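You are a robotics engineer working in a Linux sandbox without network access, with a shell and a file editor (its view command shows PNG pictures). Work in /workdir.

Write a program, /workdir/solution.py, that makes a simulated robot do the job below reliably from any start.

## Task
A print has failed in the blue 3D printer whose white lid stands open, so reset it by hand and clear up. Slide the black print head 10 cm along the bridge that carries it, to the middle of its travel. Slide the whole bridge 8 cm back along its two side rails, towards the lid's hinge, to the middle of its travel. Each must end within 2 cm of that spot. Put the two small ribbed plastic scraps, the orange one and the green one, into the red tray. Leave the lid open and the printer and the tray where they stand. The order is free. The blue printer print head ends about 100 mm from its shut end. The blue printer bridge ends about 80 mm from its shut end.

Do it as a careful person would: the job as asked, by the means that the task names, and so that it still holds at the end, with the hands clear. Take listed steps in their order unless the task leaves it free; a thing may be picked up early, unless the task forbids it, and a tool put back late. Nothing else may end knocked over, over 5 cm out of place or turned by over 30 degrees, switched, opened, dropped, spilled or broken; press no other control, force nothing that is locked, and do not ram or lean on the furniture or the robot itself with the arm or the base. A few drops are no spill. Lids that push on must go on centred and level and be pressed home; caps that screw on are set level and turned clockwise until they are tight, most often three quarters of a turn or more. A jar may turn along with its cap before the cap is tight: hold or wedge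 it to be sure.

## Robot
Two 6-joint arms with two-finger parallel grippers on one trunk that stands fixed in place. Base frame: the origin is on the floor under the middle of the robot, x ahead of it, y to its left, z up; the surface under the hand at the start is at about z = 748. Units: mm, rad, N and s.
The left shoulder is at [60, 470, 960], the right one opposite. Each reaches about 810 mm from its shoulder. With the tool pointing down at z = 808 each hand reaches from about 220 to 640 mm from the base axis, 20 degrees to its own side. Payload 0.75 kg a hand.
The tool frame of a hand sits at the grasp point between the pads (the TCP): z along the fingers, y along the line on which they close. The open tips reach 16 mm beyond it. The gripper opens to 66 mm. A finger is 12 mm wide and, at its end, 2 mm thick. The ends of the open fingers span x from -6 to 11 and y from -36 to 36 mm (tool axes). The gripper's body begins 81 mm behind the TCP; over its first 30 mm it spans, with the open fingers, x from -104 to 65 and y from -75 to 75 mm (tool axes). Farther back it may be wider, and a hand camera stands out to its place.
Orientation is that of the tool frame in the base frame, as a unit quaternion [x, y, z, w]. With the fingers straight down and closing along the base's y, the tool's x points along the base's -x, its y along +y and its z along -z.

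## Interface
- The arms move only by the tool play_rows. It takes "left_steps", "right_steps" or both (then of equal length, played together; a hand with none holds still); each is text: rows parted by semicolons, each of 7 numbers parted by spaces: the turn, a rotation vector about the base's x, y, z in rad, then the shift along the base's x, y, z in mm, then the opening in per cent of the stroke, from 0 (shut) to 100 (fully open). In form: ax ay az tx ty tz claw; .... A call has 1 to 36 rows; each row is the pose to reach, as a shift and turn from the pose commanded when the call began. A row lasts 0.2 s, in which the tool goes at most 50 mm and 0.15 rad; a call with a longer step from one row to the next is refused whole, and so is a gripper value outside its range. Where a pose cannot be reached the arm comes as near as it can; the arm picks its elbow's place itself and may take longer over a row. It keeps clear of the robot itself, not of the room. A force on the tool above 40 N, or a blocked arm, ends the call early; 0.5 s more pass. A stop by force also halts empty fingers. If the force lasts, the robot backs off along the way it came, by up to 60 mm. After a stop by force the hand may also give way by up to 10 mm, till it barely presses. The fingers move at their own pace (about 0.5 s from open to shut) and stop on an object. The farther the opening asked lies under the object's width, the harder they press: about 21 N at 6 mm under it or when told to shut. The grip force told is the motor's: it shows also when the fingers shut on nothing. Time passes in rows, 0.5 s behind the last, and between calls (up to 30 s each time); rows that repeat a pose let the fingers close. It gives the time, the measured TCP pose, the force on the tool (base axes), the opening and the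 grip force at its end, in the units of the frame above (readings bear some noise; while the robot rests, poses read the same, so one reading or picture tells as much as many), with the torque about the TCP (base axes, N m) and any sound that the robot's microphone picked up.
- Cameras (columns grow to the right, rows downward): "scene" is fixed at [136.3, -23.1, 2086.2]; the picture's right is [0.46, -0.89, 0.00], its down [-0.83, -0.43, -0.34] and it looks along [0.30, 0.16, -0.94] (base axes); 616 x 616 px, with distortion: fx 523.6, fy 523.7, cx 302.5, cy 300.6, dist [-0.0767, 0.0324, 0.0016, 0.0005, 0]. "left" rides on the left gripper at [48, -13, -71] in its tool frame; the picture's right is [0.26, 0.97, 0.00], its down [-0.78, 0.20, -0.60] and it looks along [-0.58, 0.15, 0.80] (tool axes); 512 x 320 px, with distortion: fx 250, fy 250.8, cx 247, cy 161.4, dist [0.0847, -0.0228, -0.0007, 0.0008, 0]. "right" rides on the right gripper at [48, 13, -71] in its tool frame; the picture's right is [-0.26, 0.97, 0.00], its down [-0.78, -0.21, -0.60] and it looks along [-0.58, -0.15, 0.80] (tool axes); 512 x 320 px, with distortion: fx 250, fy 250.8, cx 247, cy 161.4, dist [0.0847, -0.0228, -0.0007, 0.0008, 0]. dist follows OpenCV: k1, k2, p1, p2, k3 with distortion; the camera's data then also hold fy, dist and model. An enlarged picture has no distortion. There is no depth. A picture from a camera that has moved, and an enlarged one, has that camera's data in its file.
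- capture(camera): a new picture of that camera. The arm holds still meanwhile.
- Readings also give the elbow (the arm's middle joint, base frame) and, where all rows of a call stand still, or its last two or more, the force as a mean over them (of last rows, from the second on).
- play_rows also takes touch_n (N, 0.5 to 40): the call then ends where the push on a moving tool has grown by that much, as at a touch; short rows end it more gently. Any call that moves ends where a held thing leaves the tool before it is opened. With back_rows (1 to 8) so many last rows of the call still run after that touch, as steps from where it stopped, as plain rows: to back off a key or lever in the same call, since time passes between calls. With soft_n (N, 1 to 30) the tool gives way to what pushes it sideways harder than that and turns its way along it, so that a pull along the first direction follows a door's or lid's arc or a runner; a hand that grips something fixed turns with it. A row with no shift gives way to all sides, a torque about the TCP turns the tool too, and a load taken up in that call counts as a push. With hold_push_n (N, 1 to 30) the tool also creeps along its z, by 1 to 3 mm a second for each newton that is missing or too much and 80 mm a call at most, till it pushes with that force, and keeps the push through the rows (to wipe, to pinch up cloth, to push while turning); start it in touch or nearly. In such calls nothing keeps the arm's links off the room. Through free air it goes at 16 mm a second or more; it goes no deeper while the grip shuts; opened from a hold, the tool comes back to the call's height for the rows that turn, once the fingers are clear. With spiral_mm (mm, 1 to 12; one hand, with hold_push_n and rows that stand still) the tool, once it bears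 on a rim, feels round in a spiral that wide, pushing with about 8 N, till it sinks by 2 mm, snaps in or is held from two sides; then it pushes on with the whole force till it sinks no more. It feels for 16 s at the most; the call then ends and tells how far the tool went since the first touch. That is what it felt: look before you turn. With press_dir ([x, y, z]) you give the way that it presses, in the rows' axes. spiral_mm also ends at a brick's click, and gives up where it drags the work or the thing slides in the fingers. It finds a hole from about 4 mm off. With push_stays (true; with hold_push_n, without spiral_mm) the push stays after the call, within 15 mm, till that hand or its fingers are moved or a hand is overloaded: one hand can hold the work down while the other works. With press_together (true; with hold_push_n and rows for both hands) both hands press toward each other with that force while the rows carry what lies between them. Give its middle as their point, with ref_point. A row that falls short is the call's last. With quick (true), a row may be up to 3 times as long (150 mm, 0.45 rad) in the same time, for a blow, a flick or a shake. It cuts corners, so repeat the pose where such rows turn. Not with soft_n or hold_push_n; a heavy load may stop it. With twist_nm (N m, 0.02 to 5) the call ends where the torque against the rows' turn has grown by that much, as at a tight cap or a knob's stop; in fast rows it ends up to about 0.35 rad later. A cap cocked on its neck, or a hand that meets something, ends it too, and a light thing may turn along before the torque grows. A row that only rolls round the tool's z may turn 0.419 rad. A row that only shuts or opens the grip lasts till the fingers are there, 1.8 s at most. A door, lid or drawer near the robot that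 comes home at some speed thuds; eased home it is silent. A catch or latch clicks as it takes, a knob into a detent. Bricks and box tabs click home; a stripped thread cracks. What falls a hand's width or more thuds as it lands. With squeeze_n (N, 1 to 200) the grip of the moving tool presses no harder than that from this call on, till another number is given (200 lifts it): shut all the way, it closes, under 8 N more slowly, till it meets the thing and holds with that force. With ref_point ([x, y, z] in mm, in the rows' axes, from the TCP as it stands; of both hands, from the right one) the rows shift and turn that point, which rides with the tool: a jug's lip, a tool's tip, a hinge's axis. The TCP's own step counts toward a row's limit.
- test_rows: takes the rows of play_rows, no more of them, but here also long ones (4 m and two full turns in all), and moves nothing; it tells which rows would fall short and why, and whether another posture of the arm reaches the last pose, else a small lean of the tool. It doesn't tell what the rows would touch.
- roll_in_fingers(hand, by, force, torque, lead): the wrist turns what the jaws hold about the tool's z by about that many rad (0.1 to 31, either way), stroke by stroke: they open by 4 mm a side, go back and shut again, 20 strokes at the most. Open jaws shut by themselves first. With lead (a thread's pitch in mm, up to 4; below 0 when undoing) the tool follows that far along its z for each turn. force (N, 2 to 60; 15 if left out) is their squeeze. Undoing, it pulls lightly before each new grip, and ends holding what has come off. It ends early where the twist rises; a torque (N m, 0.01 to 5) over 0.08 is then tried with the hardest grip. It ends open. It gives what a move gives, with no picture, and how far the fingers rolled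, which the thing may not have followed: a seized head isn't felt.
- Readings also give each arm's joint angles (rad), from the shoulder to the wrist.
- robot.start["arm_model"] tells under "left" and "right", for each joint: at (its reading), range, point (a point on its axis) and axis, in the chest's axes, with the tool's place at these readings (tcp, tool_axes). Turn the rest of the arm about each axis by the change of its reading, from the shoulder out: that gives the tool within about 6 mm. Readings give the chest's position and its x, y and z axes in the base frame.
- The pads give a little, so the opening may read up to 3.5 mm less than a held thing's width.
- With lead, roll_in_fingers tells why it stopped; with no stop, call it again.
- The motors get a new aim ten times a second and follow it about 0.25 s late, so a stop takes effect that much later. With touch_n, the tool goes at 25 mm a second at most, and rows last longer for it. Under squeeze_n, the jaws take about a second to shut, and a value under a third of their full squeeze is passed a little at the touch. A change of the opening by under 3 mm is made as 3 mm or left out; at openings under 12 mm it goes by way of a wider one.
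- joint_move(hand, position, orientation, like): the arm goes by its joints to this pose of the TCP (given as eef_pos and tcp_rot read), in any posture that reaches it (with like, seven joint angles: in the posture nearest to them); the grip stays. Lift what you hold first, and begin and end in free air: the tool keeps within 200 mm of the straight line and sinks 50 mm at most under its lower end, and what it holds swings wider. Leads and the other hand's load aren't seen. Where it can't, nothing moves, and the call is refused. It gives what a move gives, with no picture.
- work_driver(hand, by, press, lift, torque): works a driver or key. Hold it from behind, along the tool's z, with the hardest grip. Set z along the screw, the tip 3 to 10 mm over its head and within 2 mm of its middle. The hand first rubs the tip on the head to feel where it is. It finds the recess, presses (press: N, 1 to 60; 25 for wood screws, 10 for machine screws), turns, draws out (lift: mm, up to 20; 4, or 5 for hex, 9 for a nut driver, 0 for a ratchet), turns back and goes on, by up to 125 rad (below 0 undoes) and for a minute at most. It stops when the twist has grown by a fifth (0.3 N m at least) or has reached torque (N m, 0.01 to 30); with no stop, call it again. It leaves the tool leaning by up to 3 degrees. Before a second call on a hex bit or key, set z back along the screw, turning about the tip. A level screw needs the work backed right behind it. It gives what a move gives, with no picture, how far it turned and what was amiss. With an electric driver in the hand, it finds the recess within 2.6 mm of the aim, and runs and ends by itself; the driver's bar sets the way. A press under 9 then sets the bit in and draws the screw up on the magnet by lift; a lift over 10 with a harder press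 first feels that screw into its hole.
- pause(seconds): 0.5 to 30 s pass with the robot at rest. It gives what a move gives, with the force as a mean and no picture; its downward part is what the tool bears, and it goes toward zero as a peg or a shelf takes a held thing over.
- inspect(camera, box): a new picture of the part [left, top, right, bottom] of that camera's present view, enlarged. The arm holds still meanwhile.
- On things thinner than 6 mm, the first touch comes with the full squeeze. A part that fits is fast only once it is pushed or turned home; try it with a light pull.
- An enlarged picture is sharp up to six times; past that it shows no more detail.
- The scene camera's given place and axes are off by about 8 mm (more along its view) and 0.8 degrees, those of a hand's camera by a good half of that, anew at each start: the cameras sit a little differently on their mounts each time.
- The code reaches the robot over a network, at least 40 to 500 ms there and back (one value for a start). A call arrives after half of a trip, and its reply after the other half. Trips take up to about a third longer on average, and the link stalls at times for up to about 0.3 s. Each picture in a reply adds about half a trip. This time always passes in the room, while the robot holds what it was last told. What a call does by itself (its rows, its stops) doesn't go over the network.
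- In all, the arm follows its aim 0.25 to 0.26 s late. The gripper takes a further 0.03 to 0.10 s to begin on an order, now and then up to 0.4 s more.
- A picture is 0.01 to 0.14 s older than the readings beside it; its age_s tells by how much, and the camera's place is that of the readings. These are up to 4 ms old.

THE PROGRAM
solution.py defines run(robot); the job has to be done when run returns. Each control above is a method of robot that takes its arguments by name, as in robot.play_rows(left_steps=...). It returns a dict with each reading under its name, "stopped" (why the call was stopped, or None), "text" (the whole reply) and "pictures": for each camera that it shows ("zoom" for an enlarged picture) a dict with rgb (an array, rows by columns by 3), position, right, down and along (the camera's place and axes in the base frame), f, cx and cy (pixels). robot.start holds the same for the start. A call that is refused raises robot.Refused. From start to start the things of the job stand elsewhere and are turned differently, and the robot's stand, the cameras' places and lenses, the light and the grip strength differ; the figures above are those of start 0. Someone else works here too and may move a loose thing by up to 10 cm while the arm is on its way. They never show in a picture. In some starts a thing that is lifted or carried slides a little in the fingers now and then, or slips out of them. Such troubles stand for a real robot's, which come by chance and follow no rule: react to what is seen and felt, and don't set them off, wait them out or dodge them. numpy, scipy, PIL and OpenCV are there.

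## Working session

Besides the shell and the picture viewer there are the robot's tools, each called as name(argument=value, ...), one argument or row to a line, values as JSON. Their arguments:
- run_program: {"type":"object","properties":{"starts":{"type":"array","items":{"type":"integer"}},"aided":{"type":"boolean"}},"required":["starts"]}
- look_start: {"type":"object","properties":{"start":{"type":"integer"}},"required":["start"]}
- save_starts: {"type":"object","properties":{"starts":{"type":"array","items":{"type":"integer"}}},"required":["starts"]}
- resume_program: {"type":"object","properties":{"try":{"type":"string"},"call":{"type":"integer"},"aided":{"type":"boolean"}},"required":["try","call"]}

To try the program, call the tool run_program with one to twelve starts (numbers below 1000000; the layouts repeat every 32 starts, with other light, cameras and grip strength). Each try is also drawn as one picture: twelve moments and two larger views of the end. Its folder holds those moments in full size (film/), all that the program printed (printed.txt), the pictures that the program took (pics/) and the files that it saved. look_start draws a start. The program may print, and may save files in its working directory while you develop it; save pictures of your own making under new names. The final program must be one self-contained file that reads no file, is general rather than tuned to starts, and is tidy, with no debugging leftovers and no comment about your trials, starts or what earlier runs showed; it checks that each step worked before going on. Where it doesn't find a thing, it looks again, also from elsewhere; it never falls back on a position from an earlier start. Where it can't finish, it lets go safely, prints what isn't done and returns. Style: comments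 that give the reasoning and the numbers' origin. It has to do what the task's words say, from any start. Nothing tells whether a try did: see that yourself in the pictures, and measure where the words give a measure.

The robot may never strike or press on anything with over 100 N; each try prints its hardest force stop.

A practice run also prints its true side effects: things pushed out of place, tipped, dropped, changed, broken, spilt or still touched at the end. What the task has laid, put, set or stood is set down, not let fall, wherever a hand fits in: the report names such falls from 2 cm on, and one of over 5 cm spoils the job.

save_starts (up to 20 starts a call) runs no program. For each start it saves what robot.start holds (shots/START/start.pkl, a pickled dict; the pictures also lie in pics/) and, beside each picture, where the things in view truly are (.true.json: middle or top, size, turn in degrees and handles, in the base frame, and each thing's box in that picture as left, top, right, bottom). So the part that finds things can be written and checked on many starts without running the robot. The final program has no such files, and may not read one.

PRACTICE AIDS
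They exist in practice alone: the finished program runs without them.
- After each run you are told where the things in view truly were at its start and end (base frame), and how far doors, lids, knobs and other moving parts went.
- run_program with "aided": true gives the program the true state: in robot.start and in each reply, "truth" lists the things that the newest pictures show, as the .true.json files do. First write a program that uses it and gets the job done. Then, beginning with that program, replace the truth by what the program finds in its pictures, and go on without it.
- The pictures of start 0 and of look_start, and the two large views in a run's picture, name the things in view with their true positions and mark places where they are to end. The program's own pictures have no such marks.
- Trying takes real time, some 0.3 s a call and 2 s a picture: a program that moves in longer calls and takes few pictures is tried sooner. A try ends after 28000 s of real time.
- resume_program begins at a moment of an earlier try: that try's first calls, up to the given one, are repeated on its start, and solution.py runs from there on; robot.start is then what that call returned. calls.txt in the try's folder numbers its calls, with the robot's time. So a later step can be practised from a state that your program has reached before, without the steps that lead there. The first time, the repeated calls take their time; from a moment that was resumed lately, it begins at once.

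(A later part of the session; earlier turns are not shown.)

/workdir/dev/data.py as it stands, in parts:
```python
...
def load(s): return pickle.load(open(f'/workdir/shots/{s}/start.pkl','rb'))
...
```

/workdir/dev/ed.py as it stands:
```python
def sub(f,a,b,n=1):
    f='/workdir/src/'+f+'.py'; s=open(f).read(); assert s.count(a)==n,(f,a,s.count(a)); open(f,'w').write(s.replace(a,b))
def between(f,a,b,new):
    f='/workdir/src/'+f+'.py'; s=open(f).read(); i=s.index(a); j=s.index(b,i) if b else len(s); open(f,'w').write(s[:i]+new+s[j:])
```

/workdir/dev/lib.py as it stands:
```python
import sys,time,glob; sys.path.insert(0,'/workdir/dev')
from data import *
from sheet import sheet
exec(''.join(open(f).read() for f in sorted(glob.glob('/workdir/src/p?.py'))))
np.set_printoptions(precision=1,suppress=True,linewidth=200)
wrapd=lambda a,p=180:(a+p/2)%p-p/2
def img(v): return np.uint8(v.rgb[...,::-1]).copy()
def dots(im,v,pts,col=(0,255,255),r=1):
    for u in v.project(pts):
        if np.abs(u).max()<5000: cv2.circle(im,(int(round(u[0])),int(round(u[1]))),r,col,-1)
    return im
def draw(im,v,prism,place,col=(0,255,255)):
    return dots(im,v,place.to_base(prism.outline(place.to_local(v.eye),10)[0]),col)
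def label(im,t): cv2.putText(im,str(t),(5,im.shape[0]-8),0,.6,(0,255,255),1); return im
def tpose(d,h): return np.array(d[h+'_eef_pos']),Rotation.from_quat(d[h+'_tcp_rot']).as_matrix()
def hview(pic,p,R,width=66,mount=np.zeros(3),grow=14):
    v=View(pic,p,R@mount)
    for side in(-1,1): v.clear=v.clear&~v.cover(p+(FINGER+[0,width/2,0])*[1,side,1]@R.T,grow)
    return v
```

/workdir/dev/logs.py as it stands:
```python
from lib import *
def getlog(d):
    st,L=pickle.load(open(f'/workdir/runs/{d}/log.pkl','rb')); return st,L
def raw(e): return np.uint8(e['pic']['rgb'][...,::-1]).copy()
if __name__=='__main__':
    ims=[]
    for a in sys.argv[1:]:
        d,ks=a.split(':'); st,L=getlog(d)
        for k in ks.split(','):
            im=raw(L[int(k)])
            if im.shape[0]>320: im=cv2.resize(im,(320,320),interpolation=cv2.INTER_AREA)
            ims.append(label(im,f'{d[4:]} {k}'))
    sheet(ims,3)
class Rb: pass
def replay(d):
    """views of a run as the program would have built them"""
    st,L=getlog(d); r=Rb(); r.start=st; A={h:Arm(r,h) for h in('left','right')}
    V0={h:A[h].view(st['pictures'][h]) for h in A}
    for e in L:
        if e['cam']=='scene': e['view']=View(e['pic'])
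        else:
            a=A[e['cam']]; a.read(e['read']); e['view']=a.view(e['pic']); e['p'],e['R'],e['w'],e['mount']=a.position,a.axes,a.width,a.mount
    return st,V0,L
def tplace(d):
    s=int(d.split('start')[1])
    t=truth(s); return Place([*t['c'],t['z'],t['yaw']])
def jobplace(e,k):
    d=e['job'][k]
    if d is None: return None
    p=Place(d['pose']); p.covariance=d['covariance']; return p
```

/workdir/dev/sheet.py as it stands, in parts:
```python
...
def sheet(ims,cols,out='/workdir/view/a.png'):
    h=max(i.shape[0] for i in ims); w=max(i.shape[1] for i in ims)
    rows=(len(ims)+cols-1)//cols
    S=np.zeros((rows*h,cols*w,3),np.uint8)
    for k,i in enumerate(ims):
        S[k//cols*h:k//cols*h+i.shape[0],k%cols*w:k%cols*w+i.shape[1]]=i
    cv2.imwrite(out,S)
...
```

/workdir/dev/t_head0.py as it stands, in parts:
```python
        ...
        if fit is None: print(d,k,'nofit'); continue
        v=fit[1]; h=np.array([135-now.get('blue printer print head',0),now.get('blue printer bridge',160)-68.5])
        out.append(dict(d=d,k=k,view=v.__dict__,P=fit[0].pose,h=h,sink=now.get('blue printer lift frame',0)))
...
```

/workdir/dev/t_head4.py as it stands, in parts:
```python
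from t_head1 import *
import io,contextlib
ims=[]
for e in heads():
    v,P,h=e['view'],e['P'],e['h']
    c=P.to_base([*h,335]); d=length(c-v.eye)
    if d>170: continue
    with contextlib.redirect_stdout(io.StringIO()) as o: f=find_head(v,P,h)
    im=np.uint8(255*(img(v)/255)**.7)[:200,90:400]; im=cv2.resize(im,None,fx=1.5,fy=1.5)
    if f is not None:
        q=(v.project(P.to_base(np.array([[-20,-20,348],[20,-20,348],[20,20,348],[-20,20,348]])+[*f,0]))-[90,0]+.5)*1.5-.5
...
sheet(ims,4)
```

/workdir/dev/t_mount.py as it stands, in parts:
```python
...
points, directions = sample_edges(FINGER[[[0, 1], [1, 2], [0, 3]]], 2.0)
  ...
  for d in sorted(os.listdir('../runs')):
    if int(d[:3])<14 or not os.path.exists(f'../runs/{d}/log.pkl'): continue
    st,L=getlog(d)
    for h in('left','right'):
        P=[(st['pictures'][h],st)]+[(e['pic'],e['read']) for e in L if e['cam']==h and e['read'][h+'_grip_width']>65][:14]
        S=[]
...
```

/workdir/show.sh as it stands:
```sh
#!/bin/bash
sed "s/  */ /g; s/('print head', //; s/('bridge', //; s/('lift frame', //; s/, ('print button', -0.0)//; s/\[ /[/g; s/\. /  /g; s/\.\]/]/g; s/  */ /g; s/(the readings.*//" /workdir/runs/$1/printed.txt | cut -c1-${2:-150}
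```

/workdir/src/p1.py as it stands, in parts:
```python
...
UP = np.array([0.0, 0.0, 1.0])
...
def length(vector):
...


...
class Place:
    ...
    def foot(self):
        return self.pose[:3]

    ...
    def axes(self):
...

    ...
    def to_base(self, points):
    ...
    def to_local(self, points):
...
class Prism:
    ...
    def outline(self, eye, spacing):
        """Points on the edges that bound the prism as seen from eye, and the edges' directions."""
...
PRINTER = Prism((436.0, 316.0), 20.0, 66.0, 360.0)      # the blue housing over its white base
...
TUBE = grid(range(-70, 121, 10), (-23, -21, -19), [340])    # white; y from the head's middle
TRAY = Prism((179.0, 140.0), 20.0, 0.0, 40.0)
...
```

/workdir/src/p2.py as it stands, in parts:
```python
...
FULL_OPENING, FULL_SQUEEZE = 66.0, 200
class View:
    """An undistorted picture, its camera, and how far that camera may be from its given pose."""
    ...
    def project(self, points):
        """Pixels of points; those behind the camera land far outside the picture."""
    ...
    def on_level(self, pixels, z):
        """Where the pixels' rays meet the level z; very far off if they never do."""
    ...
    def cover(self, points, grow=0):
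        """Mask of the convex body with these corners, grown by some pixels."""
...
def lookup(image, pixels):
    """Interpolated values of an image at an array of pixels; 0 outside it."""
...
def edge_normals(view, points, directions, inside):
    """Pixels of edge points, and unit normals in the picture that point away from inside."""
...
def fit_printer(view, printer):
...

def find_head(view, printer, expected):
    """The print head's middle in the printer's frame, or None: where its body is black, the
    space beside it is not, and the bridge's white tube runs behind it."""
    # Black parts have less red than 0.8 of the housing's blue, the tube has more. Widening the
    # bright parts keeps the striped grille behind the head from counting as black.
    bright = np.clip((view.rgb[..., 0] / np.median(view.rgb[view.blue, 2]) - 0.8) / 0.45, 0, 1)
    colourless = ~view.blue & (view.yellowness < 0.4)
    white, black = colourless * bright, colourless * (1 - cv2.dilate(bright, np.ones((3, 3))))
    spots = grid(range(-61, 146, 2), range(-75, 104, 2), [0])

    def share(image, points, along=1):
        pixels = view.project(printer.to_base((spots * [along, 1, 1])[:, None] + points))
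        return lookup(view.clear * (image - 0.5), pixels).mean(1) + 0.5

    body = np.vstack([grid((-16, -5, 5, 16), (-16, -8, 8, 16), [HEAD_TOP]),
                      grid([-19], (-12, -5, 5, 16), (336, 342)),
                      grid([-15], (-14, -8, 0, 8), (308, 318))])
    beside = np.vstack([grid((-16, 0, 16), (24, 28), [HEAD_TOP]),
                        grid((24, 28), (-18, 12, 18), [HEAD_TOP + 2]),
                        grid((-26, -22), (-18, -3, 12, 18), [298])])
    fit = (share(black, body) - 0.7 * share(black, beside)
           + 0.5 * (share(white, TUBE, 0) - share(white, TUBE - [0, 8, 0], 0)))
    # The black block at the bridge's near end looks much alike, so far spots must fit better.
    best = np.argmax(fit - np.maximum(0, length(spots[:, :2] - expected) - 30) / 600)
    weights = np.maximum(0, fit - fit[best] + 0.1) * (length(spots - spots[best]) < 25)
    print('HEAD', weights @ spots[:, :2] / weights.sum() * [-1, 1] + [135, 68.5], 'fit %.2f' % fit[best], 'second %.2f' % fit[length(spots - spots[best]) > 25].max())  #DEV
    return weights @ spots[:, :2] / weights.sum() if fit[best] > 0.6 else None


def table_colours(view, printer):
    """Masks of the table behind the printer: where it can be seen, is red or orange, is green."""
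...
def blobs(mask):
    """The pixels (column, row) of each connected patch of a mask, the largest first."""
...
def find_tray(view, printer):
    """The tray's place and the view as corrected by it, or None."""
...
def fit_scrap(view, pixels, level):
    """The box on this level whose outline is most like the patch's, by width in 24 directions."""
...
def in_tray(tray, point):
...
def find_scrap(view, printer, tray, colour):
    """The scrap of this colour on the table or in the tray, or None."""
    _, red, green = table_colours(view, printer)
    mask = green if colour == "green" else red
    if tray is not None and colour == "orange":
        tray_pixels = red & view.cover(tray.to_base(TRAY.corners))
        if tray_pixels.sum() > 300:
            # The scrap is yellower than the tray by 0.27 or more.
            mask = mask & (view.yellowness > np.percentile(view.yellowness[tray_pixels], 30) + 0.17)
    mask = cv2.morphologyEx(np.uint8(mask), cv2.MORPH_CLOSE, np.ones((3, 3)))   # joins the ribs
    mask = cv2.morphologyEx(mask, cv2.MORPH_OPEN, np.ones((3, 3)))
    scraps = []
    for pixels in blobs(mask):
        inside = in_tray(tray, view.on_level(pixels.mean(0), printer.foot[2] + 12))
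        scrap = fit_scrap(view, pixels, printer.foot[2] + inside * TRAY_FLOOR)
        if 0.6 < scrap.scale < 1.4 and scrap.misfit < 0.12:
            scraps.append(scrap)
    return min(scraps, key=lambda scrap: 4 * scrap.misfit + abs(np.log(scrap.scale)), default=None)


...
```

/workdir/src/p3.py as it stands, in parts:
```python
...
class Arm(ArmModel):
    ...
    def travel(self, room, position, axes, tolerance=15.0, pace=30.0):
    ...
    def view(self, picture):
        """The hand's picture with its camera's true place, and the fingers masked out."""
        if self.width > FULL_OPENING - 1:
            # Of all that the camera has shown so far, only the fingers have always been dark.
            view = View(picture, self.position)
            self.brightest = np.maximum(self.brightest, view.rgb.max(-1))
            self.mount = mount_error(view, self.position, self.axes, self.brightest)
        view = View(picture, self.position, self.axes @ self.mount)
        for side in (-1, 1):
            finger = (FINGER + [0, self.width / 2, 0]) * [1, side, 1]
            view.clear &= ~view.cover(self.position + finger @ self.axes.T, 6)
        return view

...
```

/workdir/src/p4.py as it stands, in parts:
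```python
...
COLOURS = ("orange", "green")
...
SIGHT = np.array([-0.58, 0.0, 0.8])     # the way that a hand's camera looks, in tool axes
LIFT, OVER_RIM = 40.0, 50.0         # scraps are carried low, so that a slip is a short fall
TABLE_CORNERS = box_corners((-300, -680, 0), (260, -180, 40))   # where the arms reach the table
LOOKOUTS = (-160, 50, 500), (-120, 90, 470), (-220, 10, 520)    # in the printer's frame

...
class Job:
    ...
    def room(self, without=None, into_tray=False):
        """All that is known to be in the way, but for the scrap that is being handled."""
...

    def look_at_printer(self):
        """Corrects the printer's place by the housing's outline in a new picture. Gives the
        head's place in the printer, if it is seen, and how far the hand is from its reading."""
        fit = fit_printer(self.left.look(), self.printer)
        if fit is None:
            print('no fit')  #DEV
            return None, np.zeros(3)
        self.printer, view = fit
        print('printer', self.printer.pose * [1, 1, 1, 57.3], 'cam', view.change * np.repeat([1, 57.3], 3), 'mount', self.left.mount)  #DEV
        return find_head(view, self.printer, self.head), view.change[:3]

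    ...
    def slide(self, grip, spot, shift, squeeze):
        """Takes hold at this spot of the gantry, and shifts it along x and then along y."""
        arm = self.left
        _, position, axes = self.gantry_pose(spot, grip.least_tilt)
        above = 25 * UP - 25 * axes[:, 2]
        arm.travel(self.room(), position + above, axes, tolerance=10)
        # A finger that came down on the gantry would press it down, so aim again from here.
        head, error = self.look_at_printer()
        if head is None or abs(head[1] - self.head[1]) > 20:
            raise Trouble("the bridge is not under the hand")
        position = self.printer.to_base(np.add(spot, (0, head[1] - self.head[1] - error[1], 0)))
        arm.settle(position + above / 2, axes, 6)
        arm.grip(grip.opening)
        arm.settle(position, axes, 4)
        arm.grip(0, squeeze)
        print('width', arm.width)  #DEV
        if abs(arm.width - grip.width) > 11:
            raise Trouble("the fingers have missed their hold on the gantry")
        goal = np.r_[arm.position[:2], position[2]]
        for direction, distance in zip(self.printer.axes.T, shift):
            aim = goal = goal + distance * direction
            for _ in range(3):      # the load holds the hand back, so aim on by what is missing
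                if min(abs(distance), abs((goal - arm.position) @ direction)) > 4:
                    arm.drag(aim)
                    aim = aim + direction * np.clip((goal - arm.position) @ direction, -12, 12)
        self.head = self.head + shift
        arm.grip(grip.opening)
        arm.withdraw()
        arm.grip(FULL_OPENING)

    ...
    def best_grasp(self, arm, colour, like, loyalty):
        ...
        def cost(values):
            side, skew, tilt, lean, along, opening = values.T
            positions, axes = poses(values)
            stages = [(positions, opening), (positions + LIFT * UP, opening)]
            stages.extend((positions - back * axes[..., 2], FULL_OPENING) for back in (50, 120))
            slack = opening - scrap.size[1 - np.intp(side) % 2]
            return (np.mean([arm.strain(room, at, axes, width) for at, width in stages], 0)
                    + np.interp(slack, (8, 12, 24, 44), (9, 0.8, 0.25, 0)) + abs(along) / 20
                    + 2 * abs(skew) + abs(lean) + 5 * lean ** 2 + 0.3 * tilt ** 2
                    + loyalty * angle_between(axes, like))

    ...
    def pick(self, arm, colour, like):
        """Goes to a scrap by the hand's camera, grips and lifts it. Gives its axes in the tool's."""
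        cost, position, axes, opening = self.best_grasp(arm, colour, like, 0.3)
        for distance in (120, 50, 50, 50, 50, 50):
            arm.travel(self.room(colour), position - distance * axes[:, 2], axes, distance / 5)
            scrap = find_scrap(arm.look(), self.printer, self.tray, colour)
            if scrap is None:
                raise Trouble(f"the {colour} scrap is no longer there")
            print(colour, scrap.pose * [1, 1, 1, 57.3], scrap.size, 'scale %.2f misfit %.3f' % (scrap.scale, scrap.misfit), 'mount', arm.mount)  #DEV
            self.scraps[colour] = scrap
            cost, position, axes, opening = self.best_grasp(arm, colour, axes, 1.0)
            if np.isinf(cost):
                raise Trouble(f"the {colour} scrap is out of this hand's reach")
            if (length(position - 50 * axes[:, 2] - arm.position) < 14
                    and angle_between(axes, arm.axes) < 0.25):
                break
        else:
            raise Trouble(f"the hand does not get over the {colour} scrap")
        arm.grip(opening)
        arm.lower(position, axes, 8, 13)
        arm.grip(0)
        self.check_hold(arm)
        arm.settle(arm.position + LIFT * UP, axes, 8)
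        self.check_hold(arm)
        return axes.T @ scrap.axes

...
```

View /workdir/view/a.png

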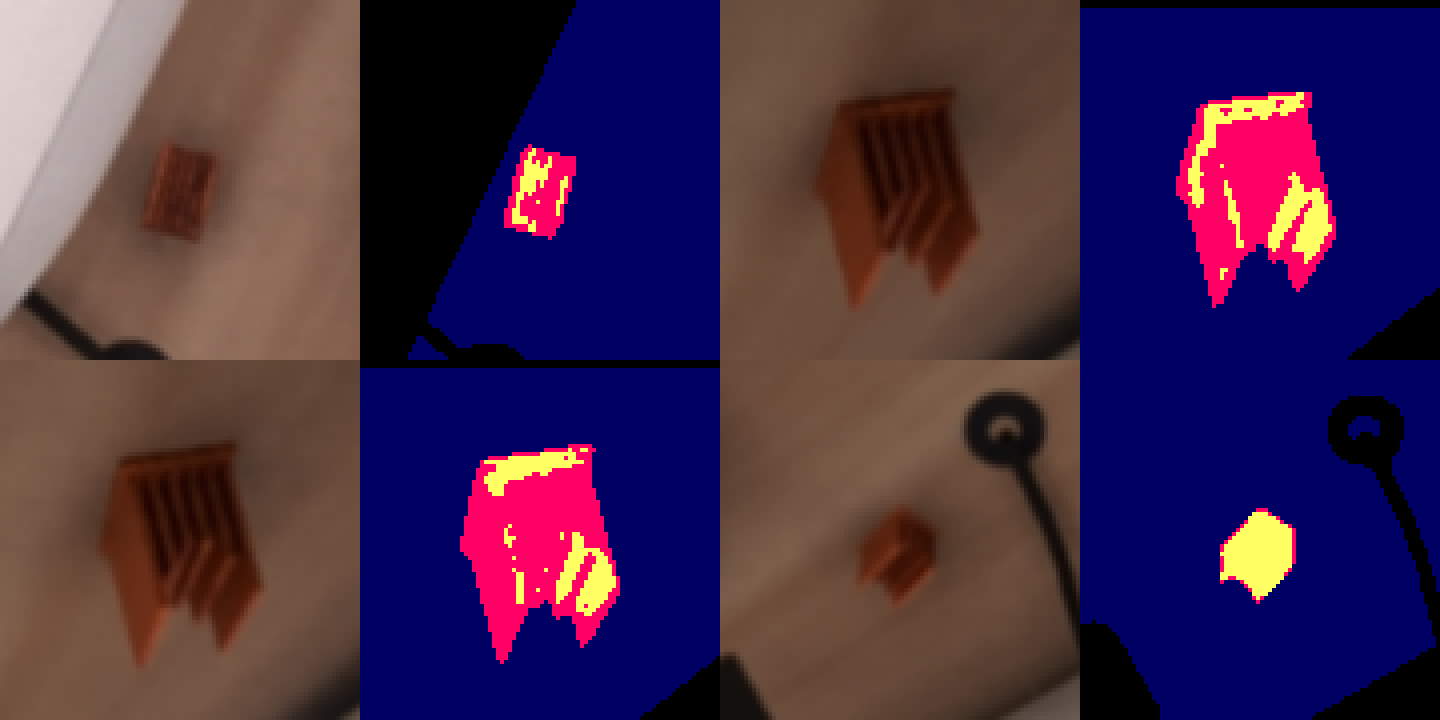

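```bash
cd /workdir/dev && cat >> logs.py <<'EOF'
def table_views(first=17,last=999,only=None):
    import os
    for d in sorted(os.listdir('/workdir/runs')):
        if not first<=int(d[:3])<=last or not os.path.exists(f'/workdir/runs/{d}/log.pkl') or only and not any(d.endswith(o) for o in only): continue
        f=f'/workdir/dev/tv/{d}.pkl'
        if not os.path.exists(f):
            os.makedirs('/workdir/dev/tv',exist_ok=True); st,V0,L=replay(d); out=[]
            for k,e in enumerate(L):
                if {'look_at_printer','align_scene'}&set(e['by']): continue
                del e['view']; e['k']=k; e['d']=d; out.append(e)
            pickle.dump(out,open(f,'wb'))
        for e in pickle.load(open(f,'rb')):
            e['view']=v=View(e['pic']) if e['cam']=='scene' else hview(e['pic'],e['p'],e['R'],e['w'],e['mount'],6)
            e['P'],e['T']=jobplace(e,'printer'),jobplace(e,'tray')
            if e['cam']=='scene' or 'look_down_at' in e['by']:
                fit=find_tray(v,e['P'])
                if fit: e['T'],e['view']=fit
            e['scraps']=[np.array(x['centre']) for x in e['truth'] or [] if 'scrap' in x['name']]
            yield e
EOF
cat > t_scrap1.py <<'EOF'
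from logs import *
R={}
for e in table_views():
    v,P,T=e['view'],e['P'],e['T']
    if T is None or 'face_tray' in e['by']: continue
    seen,red,green=table_colours(v,P); cov=v.cover(T.to_base(TRAY.corners)); er=cv2.erode(np.uint8(red),np.ones((3,3)))>0; tp=er&cov
    if tp.sum()<300: continue
    for b in blobs(er):
        c=b.mean(0)
        if cov[int(c[1]),int(c[0])] or len(b)<60 or not any(length(v.on_level(c,s[2])-s)<30 for s in e['scraps']): continue
        r,g,bl=np.moveaxis(v.rgb,-1,0)
        F=dict(y=v.yellowness,hsv=(g-bl)/np.maximum(r-bl,8),ang=np.arctan2(v.yellowness,v.redness),lin=v.yellowness-0.5*v.redness,lin1=v.yellowness-0.8*v.redness)
        for n,f in F.items():
            t=np.percentile(f[tp],[50,95]); s=np.percentile(f[b[:,1],b[:,0]],[15,50])
            R.setdefault((e['cam']=='scene',n),[]).append([t[1]-t[0],s[0]-t[0],s[1]-t[0]])
np.set_printoptions(precision=3)
for k,r in sorted(R.items()):
    r=np.array(r); print(k,len(r),'tray95',np.percentile(r[:,0],[50,90,100]),'scrap15',np.percentile(r[:,1],[0,10,50]),'scrap50',np.percentile(r[:,2],[0,10,50]))
EOF
time python t_scrap1.py
```

```text
(False, 'ang') 36 tray95 [0.136 0.234 0.329] scrap15 [-0.013  0.004  0.295] scrap50 [0.13  0.15  0.347]
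(False, 'hsv') 36 tray95 [0.063 0.102 0.156] scrap15 [0.008 0.014 0.105] scrap50 [0.063 0.067 0.124]
(False, 'lin') 36 tray95 [0.141 0.264 0.393] scrap15 [-0.015  0.006  0.333] scrap50 [0.142 0.17  0.398]
(False, 'lin1') 36 tray95 [0.176 0.295 0.503] scrap15 [0.02  0.043 0.36 ] scrap50 [0.201 0.232 0.431]
(False, 'y') 36 tray95 [0.084 0.247 0.264] scrap15 [-0.081 -0.065  0.209] scrap50 [0.023 0.048 0.313]
(True, 'ang') 20 tray95 [0.043 0.066 0.118] scrap15 [0.13  0.167 0.175] scrap50 [0.195 0.223 0.239]
(True, 'hsv') 20 tray95 [0.019 0.032 0.06 ] scrap15 [0.065 0.084 0.088] scrap50 [0.101 0.104 0.111]
(True, 'lin') 20 tray95 [0.051 0.1   0.148] scrap15 [0.156 0.189 0.197] scrap50 [0.23  0.234 0.251]
(True, 'lin1') 20 tray95 [0.074 0.145 0.195] scrap15 [0.18  0.24  0.251] scrap50 [0.28  0.288 0.304]
(True, 'y') 20 tray95 [0.064 0.069 0.103] scrap15 [0.073 0.097 0.105] scrap50 [0.129 0.147 0.159]
real	0m24.894s
user	0m25.541s
sys	0m1.019s
```

```bash
cd /workdir && ./show.sh 017_start248 150 | awk '/scene/{exit} /touched/{f=1} f' | grep -E "pic|HEAD|Setback|width|drag|slide" | cut -c1-125 | tail -n +7; echo; ./show.sh 017_start261 150 | awk '/scene/{exit} /touched/{f=1} f' | grep -E "pic|HEAD|Setback|width|drag|slide" | cut -c1-125 | tail -n +7
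```

```text
 #27 l slide to [504 222 1091] err [0.9 3.3 -2.7] way -+-+-- lead [0 -3 -5 -12 -26 12] F [-14 10 -4] w 32.5 bend 1.17
 #32 pic4 left [0.0), 117.6), 0.9)]
HEAD [-5.6 116.8] fit 1.12 second 0.85
 #33 l slide to [644 224 1140] err [-3 3.9 0.5] way ++-+-+ lead [7 13 -32 -13 -7 14] F [-22 11 -11] w 65.5 bend 0.49
 #34 pic5 left [0.0), 117.6), 0.9)]
HEAD [-7.1 131.5] fit 0.68 second 0.34
width 43.4
 #41 l slide to [611 237 1098] err [12.5 -1.8 8.8] way ----++ lead [6 -37 0 -14 -12 9] F [7 -6 6] w 33.6 bend 0.56
Setback: stopped in row 8 (left hand): the held thing left the tool; the commanded pose is now the measured one
 #45 pic6 left [4.7), 131.1), 1.2)]
HEAD [-0.2 130.5] fit 1.09 second 0.96
 #46 l slide to [640 237 1141] err [2.9 -3.8 -3 ] way ++---+ lead [8 -30 2 -18 -19 12] F [-22 12 -12] w 66.1 bend 0.32
 #47 pic7 left [4.7), 131.1), 1.2)]
HEAD [-7.2 140.8] fit 0.77 second 0.45
width 43.8
 #53 l slide to [607 246 1098] err [8.6 7.8 -3 ] way ----++ lead [-9 -67 -8 -37 11 20] F [22 -6 1] w 46.2 bend 0.53
 #54 l slide to [598 246 1098] err [5.1 8 -1.9] way ----+- lead [-11 -62 -3 -21 -5 12] F [-11 10 -13] w 46.9 bend 0.50
 #59 pic8 left [58.8), 144.0), 1.5)]
HEAD [59.8 143.7] fit 1.10 second 0.89
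 #60 l slide to [588 248 1138] err [1.5 -2.2 -2 ] way ++-+-- lead [4 -16 -28 -16 -9 8] F [-18 9 -9] w 65.8 bend 0.72
 #61 pic9 left [58.8), 144.0), 1.5)]
HEAD [52.1 147.7] fit 0.87 second 0.61
width 46.9
 #66 l slide to [564 253 1094] err [4.7 5.7 1 ] way ----++ lead [-9 -64 -3 -32 3 16] F [24 -8 4] w 48.6 bend 0.85
 #67 l slide to [560 253 1094] err [4.4 5.6 1 ] way ----+- lead [-8 -49 -10 -37 9 14] F [5 1 0] w 48.3 bend 0.84
 #68 l slide to [564 189 1094] err [1.1 5.2 -1.1] way -+-+-- lead [-6 -26 -7 -18 -19 14] F [-7 7 0] w 48.3 bend 0.83
 #69 l slide to [564 184 1094] err [0.9 5.2 -1.4] way -+-+-- lead [-7 -25 -7 -14 -19 8] F [-16 14 -2] w 48.3 bend 0.82
 #73 pic10 left [99.2), 76.9), 2.3)]
HEAD [98.7 106.6] fit 0.64 second 0.56
 #74 l slide to [548 212 1138] err [2.3 1.7 -0.3] way -+++-- lead [0 -21 1 -9 -26 9] F [-2 1 2] w 66.1 bend 0.80
 #75 pic11 left [99.2), 76.9), 2.3)]
HEAD [89.6 81.2] fit 0.76 second 0.62
Setback: the bridge is not under the hand
 #78 pic12 left [99.2), 76.9), 2.3)]
HEAD [95.5 108 ] fit 0.66 second 0.58
 #79 l slide to [551 214 1138] err [1.6 0.5 -4.1] way -+++-- lead [1 -20 -3 -11 -23 6] F [-2 1 3] w 66.1 bend 0.81
 #80 pic13 left [99.2), 76.9), 2.3)]
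HEAD [93.9 81.6] fit 0.75 second 0.59
Setback: the bridge is not under the hand
 #83 pic14 left [99.2), 76.9), 2.3)]
HEAD [98.3 76.4] fit 1.10 second 0.86

 #29 l slide to [510 208 1086] err [0.5 4.3 -2.2] way -+-+-- lead [-5 8 -14 4 -9 -3] F [-15 12 -5] w 33.1 bend 1.13
 #30 l slide to [510 204 1086] err [0.3 2.4 -2.4] way -+-+-- lead [-2 7 -17 0 -2 -1] F [-13 9 0] w 33.1 bend 1.13
 #35 pic4 left [0.0), 117.1), 2.4)]
HEAD [1.9 117.5] fit 1.14 second 0.87
 #36 l slide to [642 208 1136] err [-1.1 1.9 4.8] way ++-+-- lead [2 6 -33 -1 10 4] F [-6 2 0] w 65.7 bend 0.51
 #37 pic5 left [0.0), 117.1), 2.4)]
HEAD [-4.3 116.3] fit 0.74 second 0.39
width 43.3
 #41 l slide to [614 209 1094] err [14.2 2.9 -8.9] way ----++ lead [1 -10 -21 -5 11 5] F [-5 1 1] w 44.1 bend 0.55
Setback: stopped in row 9 (left hand): the force on the tool passed its limit at 40 N 
 #46 pic6 left [25.3), 121.6), 2.7)]
HEAD [34.8 121.5] fit 1.01 second 0.88
 #47 l slide to [612 213 1138] err [-1.3 -2.1 -3.9] way ++-+-+ lead [2 3 -30 -7 18 2] F [-24 12 -13] w 66.1 bend 0.40
 #48 pic7 left [25.3), 121.6), 2.7)]
HEAD [16.6 124.6] fit 0.79 second 0.72
width 45.6
 #52 l slide to [595 213 1094] err [-0 -0.4 -3.5] way ----++ lead [0 -13 -35 -14 37 5] F [-7 5 0] w 37.2 bend 0.54
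Setback: stopped in row 7 (left hand): the held thing left the tool; the commanded pose is now the measured one
 #56 pic8 left [42.9), 128.0), 3.0)]
HEAD [47.4 127.8] fit 1.17 second 0.92
 #57 l slide to [606 216 1134] err [0.2 1.2 -8.9] way ++-+-+ lead [-1 15 -70 -9 47 12] F [-23 13 -11] w 66.1 bend 0.53
 #58 pic9 left [42.9), 128.0), 3.0)]
HEAD [42.9 130 ] fit 0.86 second 0.69
width 45.2
 #62 l slide to [572 219 1090] err [7 7.7 -5.4] way ----++ lead [-17 -49 -28 -29 46 5] F [20 -5 0] w 46.7 bend 0.61
 #63 l slide to [565 219 1090] err [4.6 7.8 -5.8] way ----+- lead [-16 -40 -47 -26 50 -2] F [2 4 -5] w 46.4 bend 0.60
 #64 l slide to [571 171 1090] err [-1.8 2 -6.6] way -+-+-- lead [-1 -3 -49 -17 28 6] F [-8 5 0] w 46.4 bend 0.59
 #68 pic10 left [96.6), 82.6), 3.5)]
HEAD [85.4 99.4] fit 0.61 second 0.57
 #69 l slide to [567 189 1134] err [4 4.2 -6.1] way -+-+-- lead [-2 0 -36 -13 26 0] F [-19 15 -12] w 66.1 bend 0.64
 #70 pic11 left [96.6), 82.6), 3.5)]
HEAD [90.4 85.1] fit 0.75 second 0.57
width 47.9
 #74 l slide to [569 172 1090] err [5.4 3.9 -2.2] way ----++ lead [-7 -45 -27 -32 41 15] F [6 0 -1] w 47.9 bend 0.69
 #75 l slide to [563 172 1090] err [5.3 5.5 -2.5] way ----+- lead [-9 -35 -45 -36 54 9] F [8 -1 0] w 47.1 bend 0.68
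 #76 l slide to [568 153 1090] err [-0.7 2.1 -3 ] way -+-+-- lead [-4 -2 -35 -12 20 5] F [-15 12 0] w 47.1 bend 0.67
 #80 pic12 left [111.9), 64.3), 4.0)]
HEAD [72.1 97 ] fit 0.45 second 0.52
 #82 pic13 left [111.9), 64.3), 4.0)]
HEAD [113.5 64.4] fit 1.14 second 0.84
 #83 l slide to [539 154 1134] err [2.7 -1.5 -2 ] way ++-+-+ lead [3 6 -49 -16 30 15] F [-18 15 -10] w 66.1 bend 0.65
 #84 pic14 left [111.9), 64.3), 4.0)]
HEAD [112 66.4] fit 0.95 second 0.73
width 47.5
 #88 l slide to [570 157 1090] err [-2.9 -3 0.1] way ++-+-- lead [5 -9 -27 -10 12 10] F [-23 16 -5] w 48.3 bend 0.77
 #89 l slide to [570 172 1090] err [-2.3 -7.1 0.4] way +---++ lead [12 -42 -25 -19 28 11] F [-3 -1 -2] w 48.3 bend 0.74
 #90 l slide to [570 180 1090] err [-2.8 -6.6 1.8] way +---++ lead [10 -38 -38 -21 40 17] F [4 -7 -1] w 48.6 bend 0.72
 #94 pic15 left [101.8), 83.1), 4.4)]
HEAD [106.3 83 ] fit 1.15 second 0.90
```

```bash
cd /workdir/dev && cat > t_head7.py <<'EOF'
from logs import *
import io,contextlib
ims=[]
for a in sys.argv[1:]:
    d,ks=a.split(':'); st,V0,L=replay(d)
    for k in map(int,ks.split(',')):
        e=L[k]; now={x['name']:x['now'] for q in L[:k+1] for x in q['truth'] or [] if 'now' in x}
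        h=np.array([135-now.get('blue printer print head',0),now.get('blue printer bridge',160)-68.5])
        P,v=fit_printer(e['view'],jobplace(e,'printer'))
        with contextlib.redirect_stdout(io.StringIO()) as o: f=find_head(v,P,h)
        print(k,v.change*np.repeat([1,57.3],3),e['mount'],o.getvalue().strip())
        im=np.uint8(255*(img(v)/255)**.6); im=cv2.resize(im,None,fx=1.5,fy=1.5); pr=lambda X:(v.project(P.to_base(X))+.5)*1.5-.5
        if f is not None:
            cv2.polylines(im,[np.int32(pr(np.array([[-20,-20,348],[20,-20,348],[20,20,348],[-20,20,348]])+[*f,0]))],True,(0,255,255),1)
            for q in pr(TUBE+[0,f[1],0]): cv2.circle(im,(int(q[0]),int(q[1])),1,(0,0,255),-1)
        for q in pr(PRINTER.outline(P.to_local(v.eye),10)[0]):
            if abs(q).max()<3000: cv2.circle(im,(int(q[0]),int(q[1])),1,(0,255,0),-1)
        ims.append(label(im,f"{d[4:]} {k} {f-h if f is not None else ''}"))
sheet(ims,2)
EOF
python t_head7.py 017_start248:5,7,10 017_start261:5
```

```text
5 [ 0.4  1.8  6.8  0.4 -1.6  0.9] [-4.9  3.4 14.5] HEAD [ -7.1 131.5] fit 0.68 second 0.34
7 [ 0.5  1.1  4.8  0.1 -1.4  0.3] [-3.   0.8  7.1] HEAD [ -7.2 140.8] fit 0.77 second 0.45
10 [ 0.2 -0.4  0.4  0.2 -2.  -0.6] [-4.3  0.1  8.1] HEAD [ 98.7 106.6] fit 0.64 second 0.56
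5 [ 1.5  0.4  6.9 -0.1  1.8 -3.5] [ 2.6 -0.9 -4.8] HEAD [ -4.3 116.3] fit 0.74 second 0.39
```

View /workdir/view/a.png

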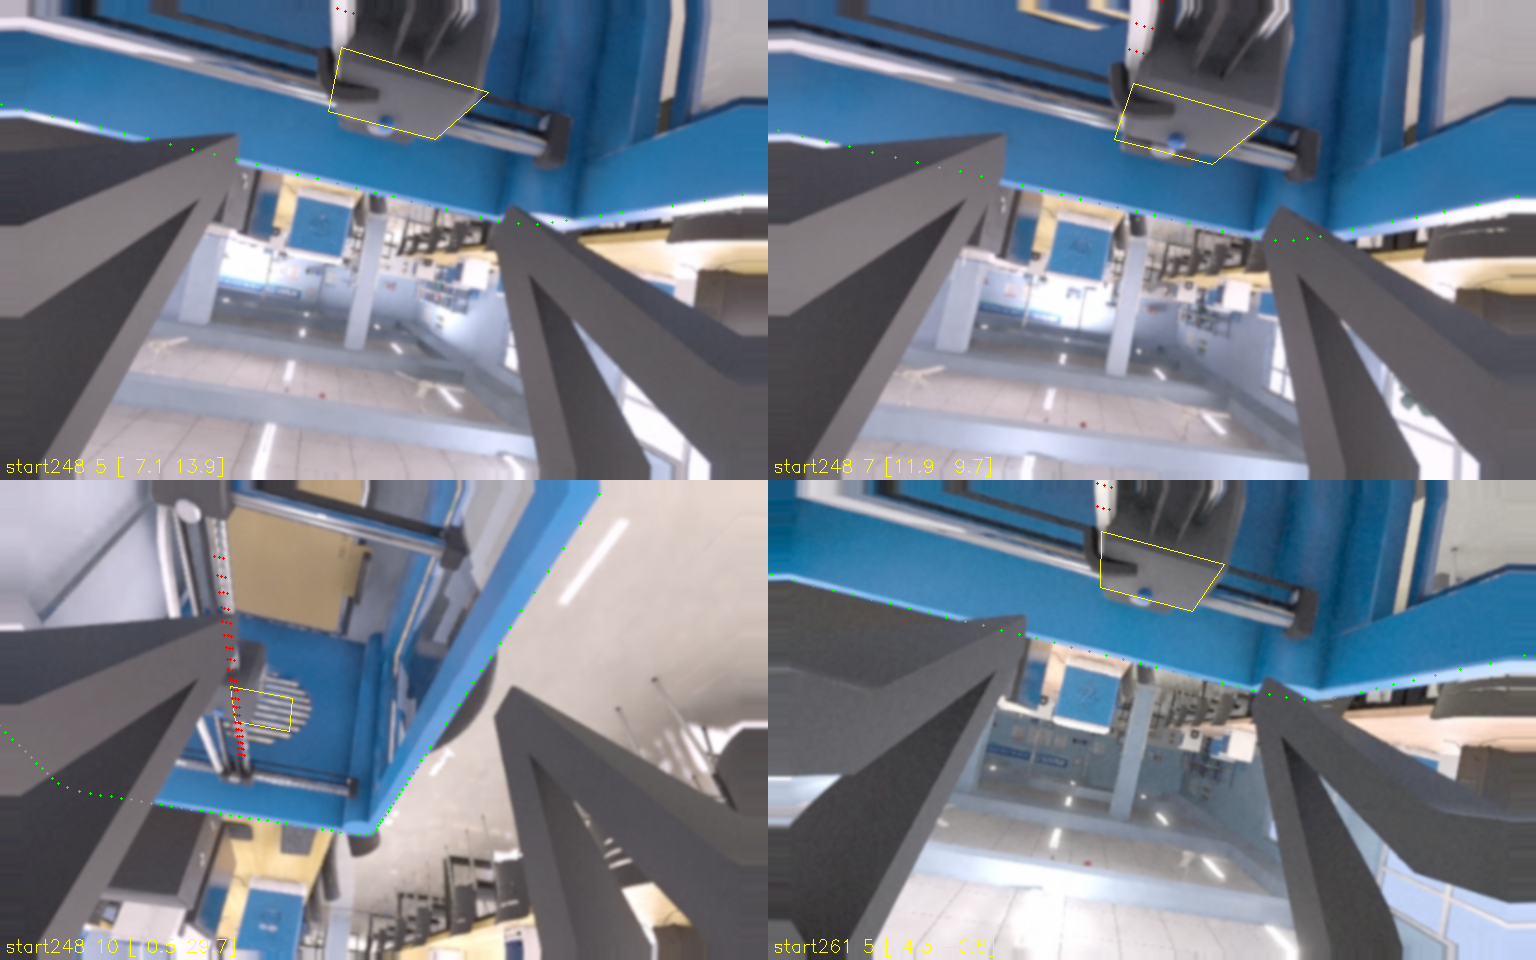

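```bash
cd /workdir/dev && cat > t_mount4.py <<'EOF'
from t_mount import *
def scores(view,position,axes,ims):
    shifts=G@view.axes.T; out=np.zeros((len(ims),len(G)))
    for side in(-1,1):
        frame=(axes*[1,side,1]).T; tips=position+(points+[0,33,0])@frame
        _,normals=edge_normals(view,tips,directions@frame,tips.mean(0))
        px=view.project(tips-shifts[:,None])
        for j,(b,pen) in enumerate(ims):
            o,i=lookup(b,px+1.5*normals),lookup(b,px-1.5*normals)
            out[j]+=np.tanh((o-i)/50).mean(1)/2
    return out
M={}
for d in sorted(os.listdir('../runs')):
    if int(d[:3])<int(sys.argv[1]) or not os.path.exists(f'../runs/{d}/log.pkl'): continue
    st,L=getlog(d)
    for h in('left','right'):
        P=[(st['pictures'][h],st)]+[(e['pic'],e['read']) for e in L if e['cam']==h and e['read'][h+'_grip_width']>65][:12]
        S=[]; mx=0; sm=0; cm=0
        for i,(pic,rd) in enumerate(P):
            p,R=tpose(st,h); v=View({**st['pictures'][h],'rgb':pic['rgb']},p); b=v.rgb.max(-1)
            mx=np.maximum(mx,b); sm=sm+b; cm=np.maximum(cm,2*b-v.rgb.min(-1)*1.5)
            S.append(scores(v,p,R,[(mx,0),(sm/(i+1),0),(cm,0)]))
        S=np.array(S)-0.0001*length(G)**2
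        ref=G[np.argmax(S[:4].mean((0,1)))]; near=length((G-ref)*[1,1,.5])<4
        m=S[...,near].max(-1)-S[...,~near].max(-1)
        for i,x in enumerate(m): M.setdefault((h,min(i,6)),[]).append(x)
        if len(m)>1 and m[1:,[0,2]].min()<0.05: print(d,h,ref,np.int32(100*m[:,0]),np.int32(100*m[:,2]))
for k,m in sorted(M.items()): print(k,*np.int32(100*np.percentile(m,[0,10,50],axis=0)))
EOF
time python t_mount4.py 16
```

```text
017_start248 left [ 0. -2.  8.] [-3  3  6  6  5  5  0  0  2  2  4  5  5] [ 0 16 22 21 21 21 19 19 20 21 20 21 21]
('left', 0) [-3 -3  0] [10 10 11] [21 21 25]
('left', 1) [ 3 -2 13] [16 12 16] [23 20 29]
('left', 2) [ 6 -1 13] [16 10 20] [23 18 29]
('left', 3) [ 6 -4 12] [16  8 22] [24 17 30]
('left', 4) [ 5 -4 21] [16  8 23] [24 17 30]
('left', 5) [ 5 -3 21] [16  8 23] [24 17 30]
('left', 6) [ 0 -4 19] [14  4 21] [23 16 29]
('right', 0) [-1 -1 -1] [4 4 2] [29 29 26]
('right', 1) [19 13 21] [24 22 26] [33 30 33]
('right', 2) [19 14 20] [25 21 26] [33 30 34]
('right', 3) [18 16 21] [26 22 27] [34 32 34]
('right', 4) [19 16 21] [27 23 27] [34 32 34]
('right', 5) [27 22 25] [27 23 26] [36 36 34]
('right', 6) [26 20 24] [26 21 24] [27 21 25]
real	0m31.971s
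user	0m34.163s
sys	0m3.558s
```

```bash
cd /workdir/dev && python - <<'EOF'
from ed import *
sub('p3','''            # Of all that the camera has shown so far, only the fingers have always been dark.
            view = View(picture, self.position)
            self.brightest = np.maximum(self.brightest, view.rgb.max(-1))
''','''            # Of all that the camera has shown, only the fingers were always dark and colourless.
            view = View(picture, self.position)
            self.brightest = np.maximum(self.brightest, 2 * view.rgb.max(-1) - 1.5 * view.rgb.min(-1))
''')
between('p2','''        tray_pixels = red & view.cover''','''    mask = cv2.morphologyEx(np.uint8(mask), cv2.MORPH_CLOSE''','''        # Within the tray's patch only the hue tells the scrap: from red to yellow, it is 0.1 on.
        hue = (view.rgb[..., 1] - view.rgb[..., 2]) / (np.ptp(view.rgb, axis=-1) + 1)
        on_tray = red & view.cover(tray.to_base(TRAY.corners))
        for pixels in blobs(red):
            patch = pixels[:, 1], pixels[:, 0]
            if on_tray[patch].mean() > 0.3:
                mask[patch] = hue[patch] > np.median(hue[on_tray]) + 0.06
''')
sub('p4','LOOKOUTS = (-160, 50, 500), (-120, 90, 470), (-220, 10, 520)','LOOKOUTS = (-160, 45, 500), (-130, 20, 480), (-200, -5, 520)')
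sub('p2','def find_head(view, printer, expected):','def find_head(view, printer, expected, least_fit):')
sub('p2','if fit[best] > 0.6 else None','if fit[best] > least_fit else None')
sub('p4','def look_at_printer(self):','def look_at_printer(self, least_fit=0.75):')
sub('p4','find_head(view, self.printer, self.head),','find_head(view, self.printer, self.head, least_fit),')
sub('p4','''        head, error = self.look_at_printer()
        if head is None or abs(head[1] - self.head[1]) > 20:''','''        head, error = self.look_at_printer(least_fit=0.55)      # only a part of it is in view
        if head is None or abs(head[1] - self.head[1]) > 25:''')
sub('p4','''            stages.extend((positions - back * axes[..., 2], FULL_OPENING) for back in (50, 120))
''','''            stages.extend((positions + axes @ back, FULL_OPENING) for back in (FAR_LOOK, NEAR_LOOK))
''')
sub('p4','''        for distance in (120, 50, 50, 50, 50, 50):
            arm.travel(self.room(colour), position - distance * axes[:, 2], axes, distance / 5)
''','''        for back in [FAR_LOOK] + 5 * [NEAR_LOOK]:
            arm.travel(self.room(colour), position + axes @ back, axes, length(back) / 5)
''')
sub('p4','length(position - 50 * axes[:, 2] - arm.position) < 14','length(position + axes @ NEAR_LOOK - arm.position) < 14')
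sub('p4','''LIFT, OVER_RIM =''','''FAR_LOOK, NEAR_LOOK = (20, 0, -120), (0, 0, -50)    # from a grasp, with the scrap well in view
LIFT, OVER_RIM =''')
EOF
sed -i 's/find_head(v,P,h)/find_head(v,P,h,.5)/' t_head7.py t_head4.py
cat > t_scrap2.py <<'EOF'
from logs import *
ims=[]; n=0; stats={}
for e in table_views(int(sys.argv[1]),int(sys.argv[2]) if len(sys.argv)>2 else 999):
    if 'face_tray' in e['by']: continue
    v,P,T=e['view'],e['P'],e['T']; found=[]
    for c in COLOURS:
        s=find_scrap(v,P,T,c)
        if s is None: continue
        found.append(s); d=min([length(s.foot[:2]-t[:2]) for t in e['scraps']]+[999]); n+=1
        if d>35: print('FALSE',e['d'],e['k'],e['cam'],c,s.foot,'%.2f %.3f'%(s.scale,s.misfit),in_tray(T,s.foot),int(d)); ims.append((e,s.foot+8*UP,'F'))
        else: stats.setdefault((e['cam']=='scene',c,in_tray(T,s.foot)),[]).append([s.scale,s.misfit])
    for t in e['scraps']:
        u=v.project(t)
        if lookup(v.clear,u[None])[0]>.9 and not any(length(s.foot[:2]-t[:2])<35 for s in found): print('MISS',e['d'],e['k'],e['cam'],t,in_tray(T,t)); ims.append((e,t,'M'))
    if ims and type(ims[-1]) is tuple:
        for i,x in enumerate(ims):
            if type(x) is tuple:
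                x0,y0=np.clip(np.int32(v.project(x[1]))-50,0,np.array(v.clear.shape[::-1])-100); ims[i]=label(cv2.resize(img(v)[y0:y0+100,x0:x0+100],(200,200)),f"{x[2]} {e['d'][9:]} {e['k']}")
np.set_printoptions(precision=2)
for k,r in sorted(stats.items()): print(k,len(r),'scale',np.percentile(np.array(r)[:,0],[0,10,50,100]),'misfit',np.percentile(np.array(r)[:,1],[50,90,100]))
if ims: sheet(ims[:32],8)
EOF
rm -rf tv; python t_scrap2.py 17
```

```text
MISS 017_start246 21 right [ 623. -161.  759.] True
MISS 017_start246 22 right [ 623. -161.  759.] True
MISS 017_start248 18 right [ 484. -253.  759.] False
FALSE 017_start249 17 right orange [ 682.7 -103.9  747.6] 0.83 0.043 True 35
MISS 017_start249 17 right [ 651. -119.  758.] True
MISS 017_start250 20 scene [652. 231. 759.] True
MISS 017_start251 17 right [564. -30. 757.] True
MISS 017_start257 17 right [ 596. -206.  770.] True
MISS 017_start260 16 left [609. 131. 768.] True
MISS 017_start260 17 left [609. 131. 768.] True
(False, 'green', False) 34 scale [0.75 0.81 0.98 1.13] misfit [0.07 0.08 0.1 ]
(False, 'green', True) 1 scale [0.91 0.91 0.91 0.91] misfit [0.07 0.07 0.07]
(False, 'orange', False) 38 scale [0.85 0.91 0.99 1.14] misfit [0.05 0.07 0.1 ]
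(False, 'orange', True) 12 scale [0.62 0.69 0.92 1.18] misfit [0.07 0.11 0.11]
(True, 'green', False) 40 scale [0.74 0.74 0.83 0.95] misfit [0.04 0.05 0.05]
(True, 'green', True) 10 scale [0.67 0.72 0.8  1.06] misfit [0.05 0.07 0.08]
(True, 'orange', False) 20 scale [0.78 0.8  0.83 0.96] misfit [0.04 0.04 0.05]
(True, 'orange', True) 31 scale [0.88 0.9  1.   1.08] misfit [0.03 0.05 0.05]
```

View /workdir/view/a.png

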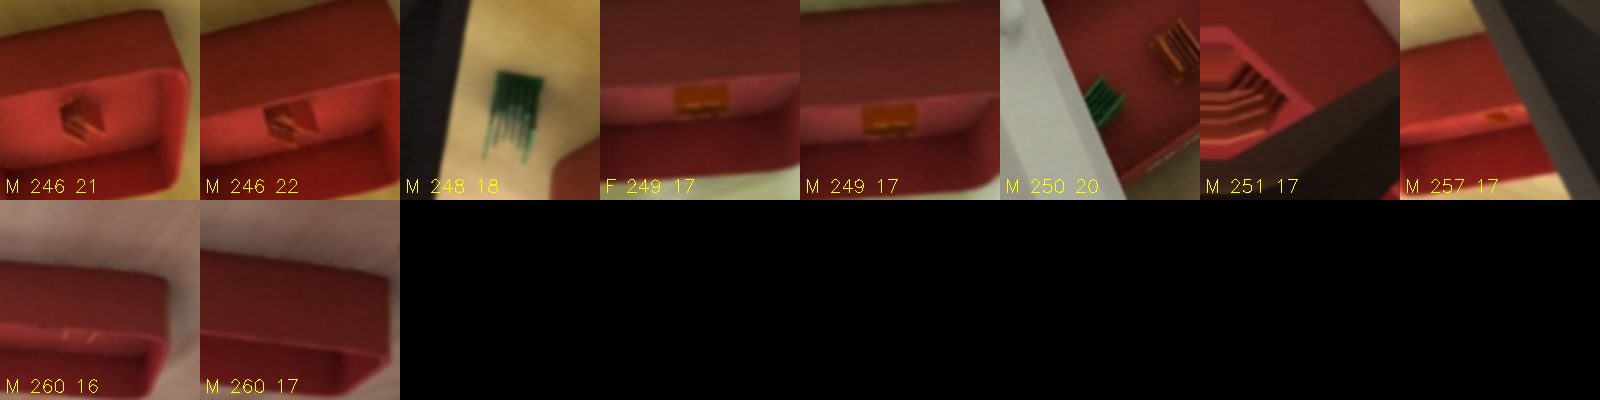

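```bash
cd /workdir/dev && cat > t_x.py <<'EOF'
from logs import *
for e in table_views(17,17,['248']):
    if e['k']!=18: continue
    v,P,T=e['view'],e['P'],e['T']; print(e['by'])
    _,red,green=table_colours(v,P)
    mask = cv2.morphologyEx(cv2.morphologyEx(np.uint8(green), cv2.MORPH_CLOSE, np.ones((3, 3))), cv2.MORPH_OPEN, np.ones((3, 3)))
    for b in blobs(mask): s=fit_scrap(v,b,P.foot[2]); print(len(b),s.pose,s.size,s.scale,s.misfit)
EOF
python t_x.py; ../show.sh 017_start248 | grep -A12 "pic17"
```

```text
['<lambda>', 'clear_up', 'move_scrap', 'pick', 'look']
342 [ 487.  -246.1  749.3    0.8] [32. 22. 15.] 0.5459777541127282 0.08368423094981192
 #88 pic17 right 
orange [406.9 -128.4 749.3 156 ] [32 22 15] scale 0.88 misfit 0.012 mount [8.3 -0.1 -6.5]
grasp right cost 0.25 [2.3 0.1 0.5 0.3 0 66 ]
 #89 r pick to [409 -130 818] err [-0.3 1.8 -0.5] way -+++-+ lead [-7 6 -8 13 2 -7] F [2 3 5] w 66.1 bend 1.26
 #90 pic18 right 
orange [406.8 -127.7 749.3 152 ] [32 22 15] scale 0.93 misfit 0.072 mount [8 1.3 -7.1]
grasp right cost 0.25 [2.7 0.1 0.5 -0.1 0 65.7]
 #92 r settle to [409 -128 796] err [-1.7 -1.3 -1.4] way ++---+ lead [-5 4 -17 11 -4 -6] F [-12 -11 3] w 66.1 bend 1.26
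 #93 r settle to [409 -129 775] err [0.6 1.9 0.9] way -+++-+ lead [-8 5 -4 14 -3 -8] F [3 2 4] w 66.1 bend 1.26
 #94 r lower to [409 -129 772] err [0.7 -0.3 -0.2] way -++--- lead [-7 4 -4 9 -1 -12] F [2 3 5] w 66.1 bend 1.27
 #95 r lower to [409 -129 769] err [0.2 -0.5 -0 ] way +++--+ lead [-3 6 -5 9 -2 -6] F [5 3 5] w 66.1 bend 1.27
 #96 r lower to [409 -129 766] err [0.3 -0.5 2.1] way ++---+ lead [-3 10 -12 9 -4 -8] F [-10 -9 9] w 66.1 bend 1.27
 #97 r lower to [409 -129 763] err [0.5 -0.4 4.9] way ++---+ lead [-3 13 -14 9 -14 -10] F [-18 -16 11] w 66.1 bend 1.27
```

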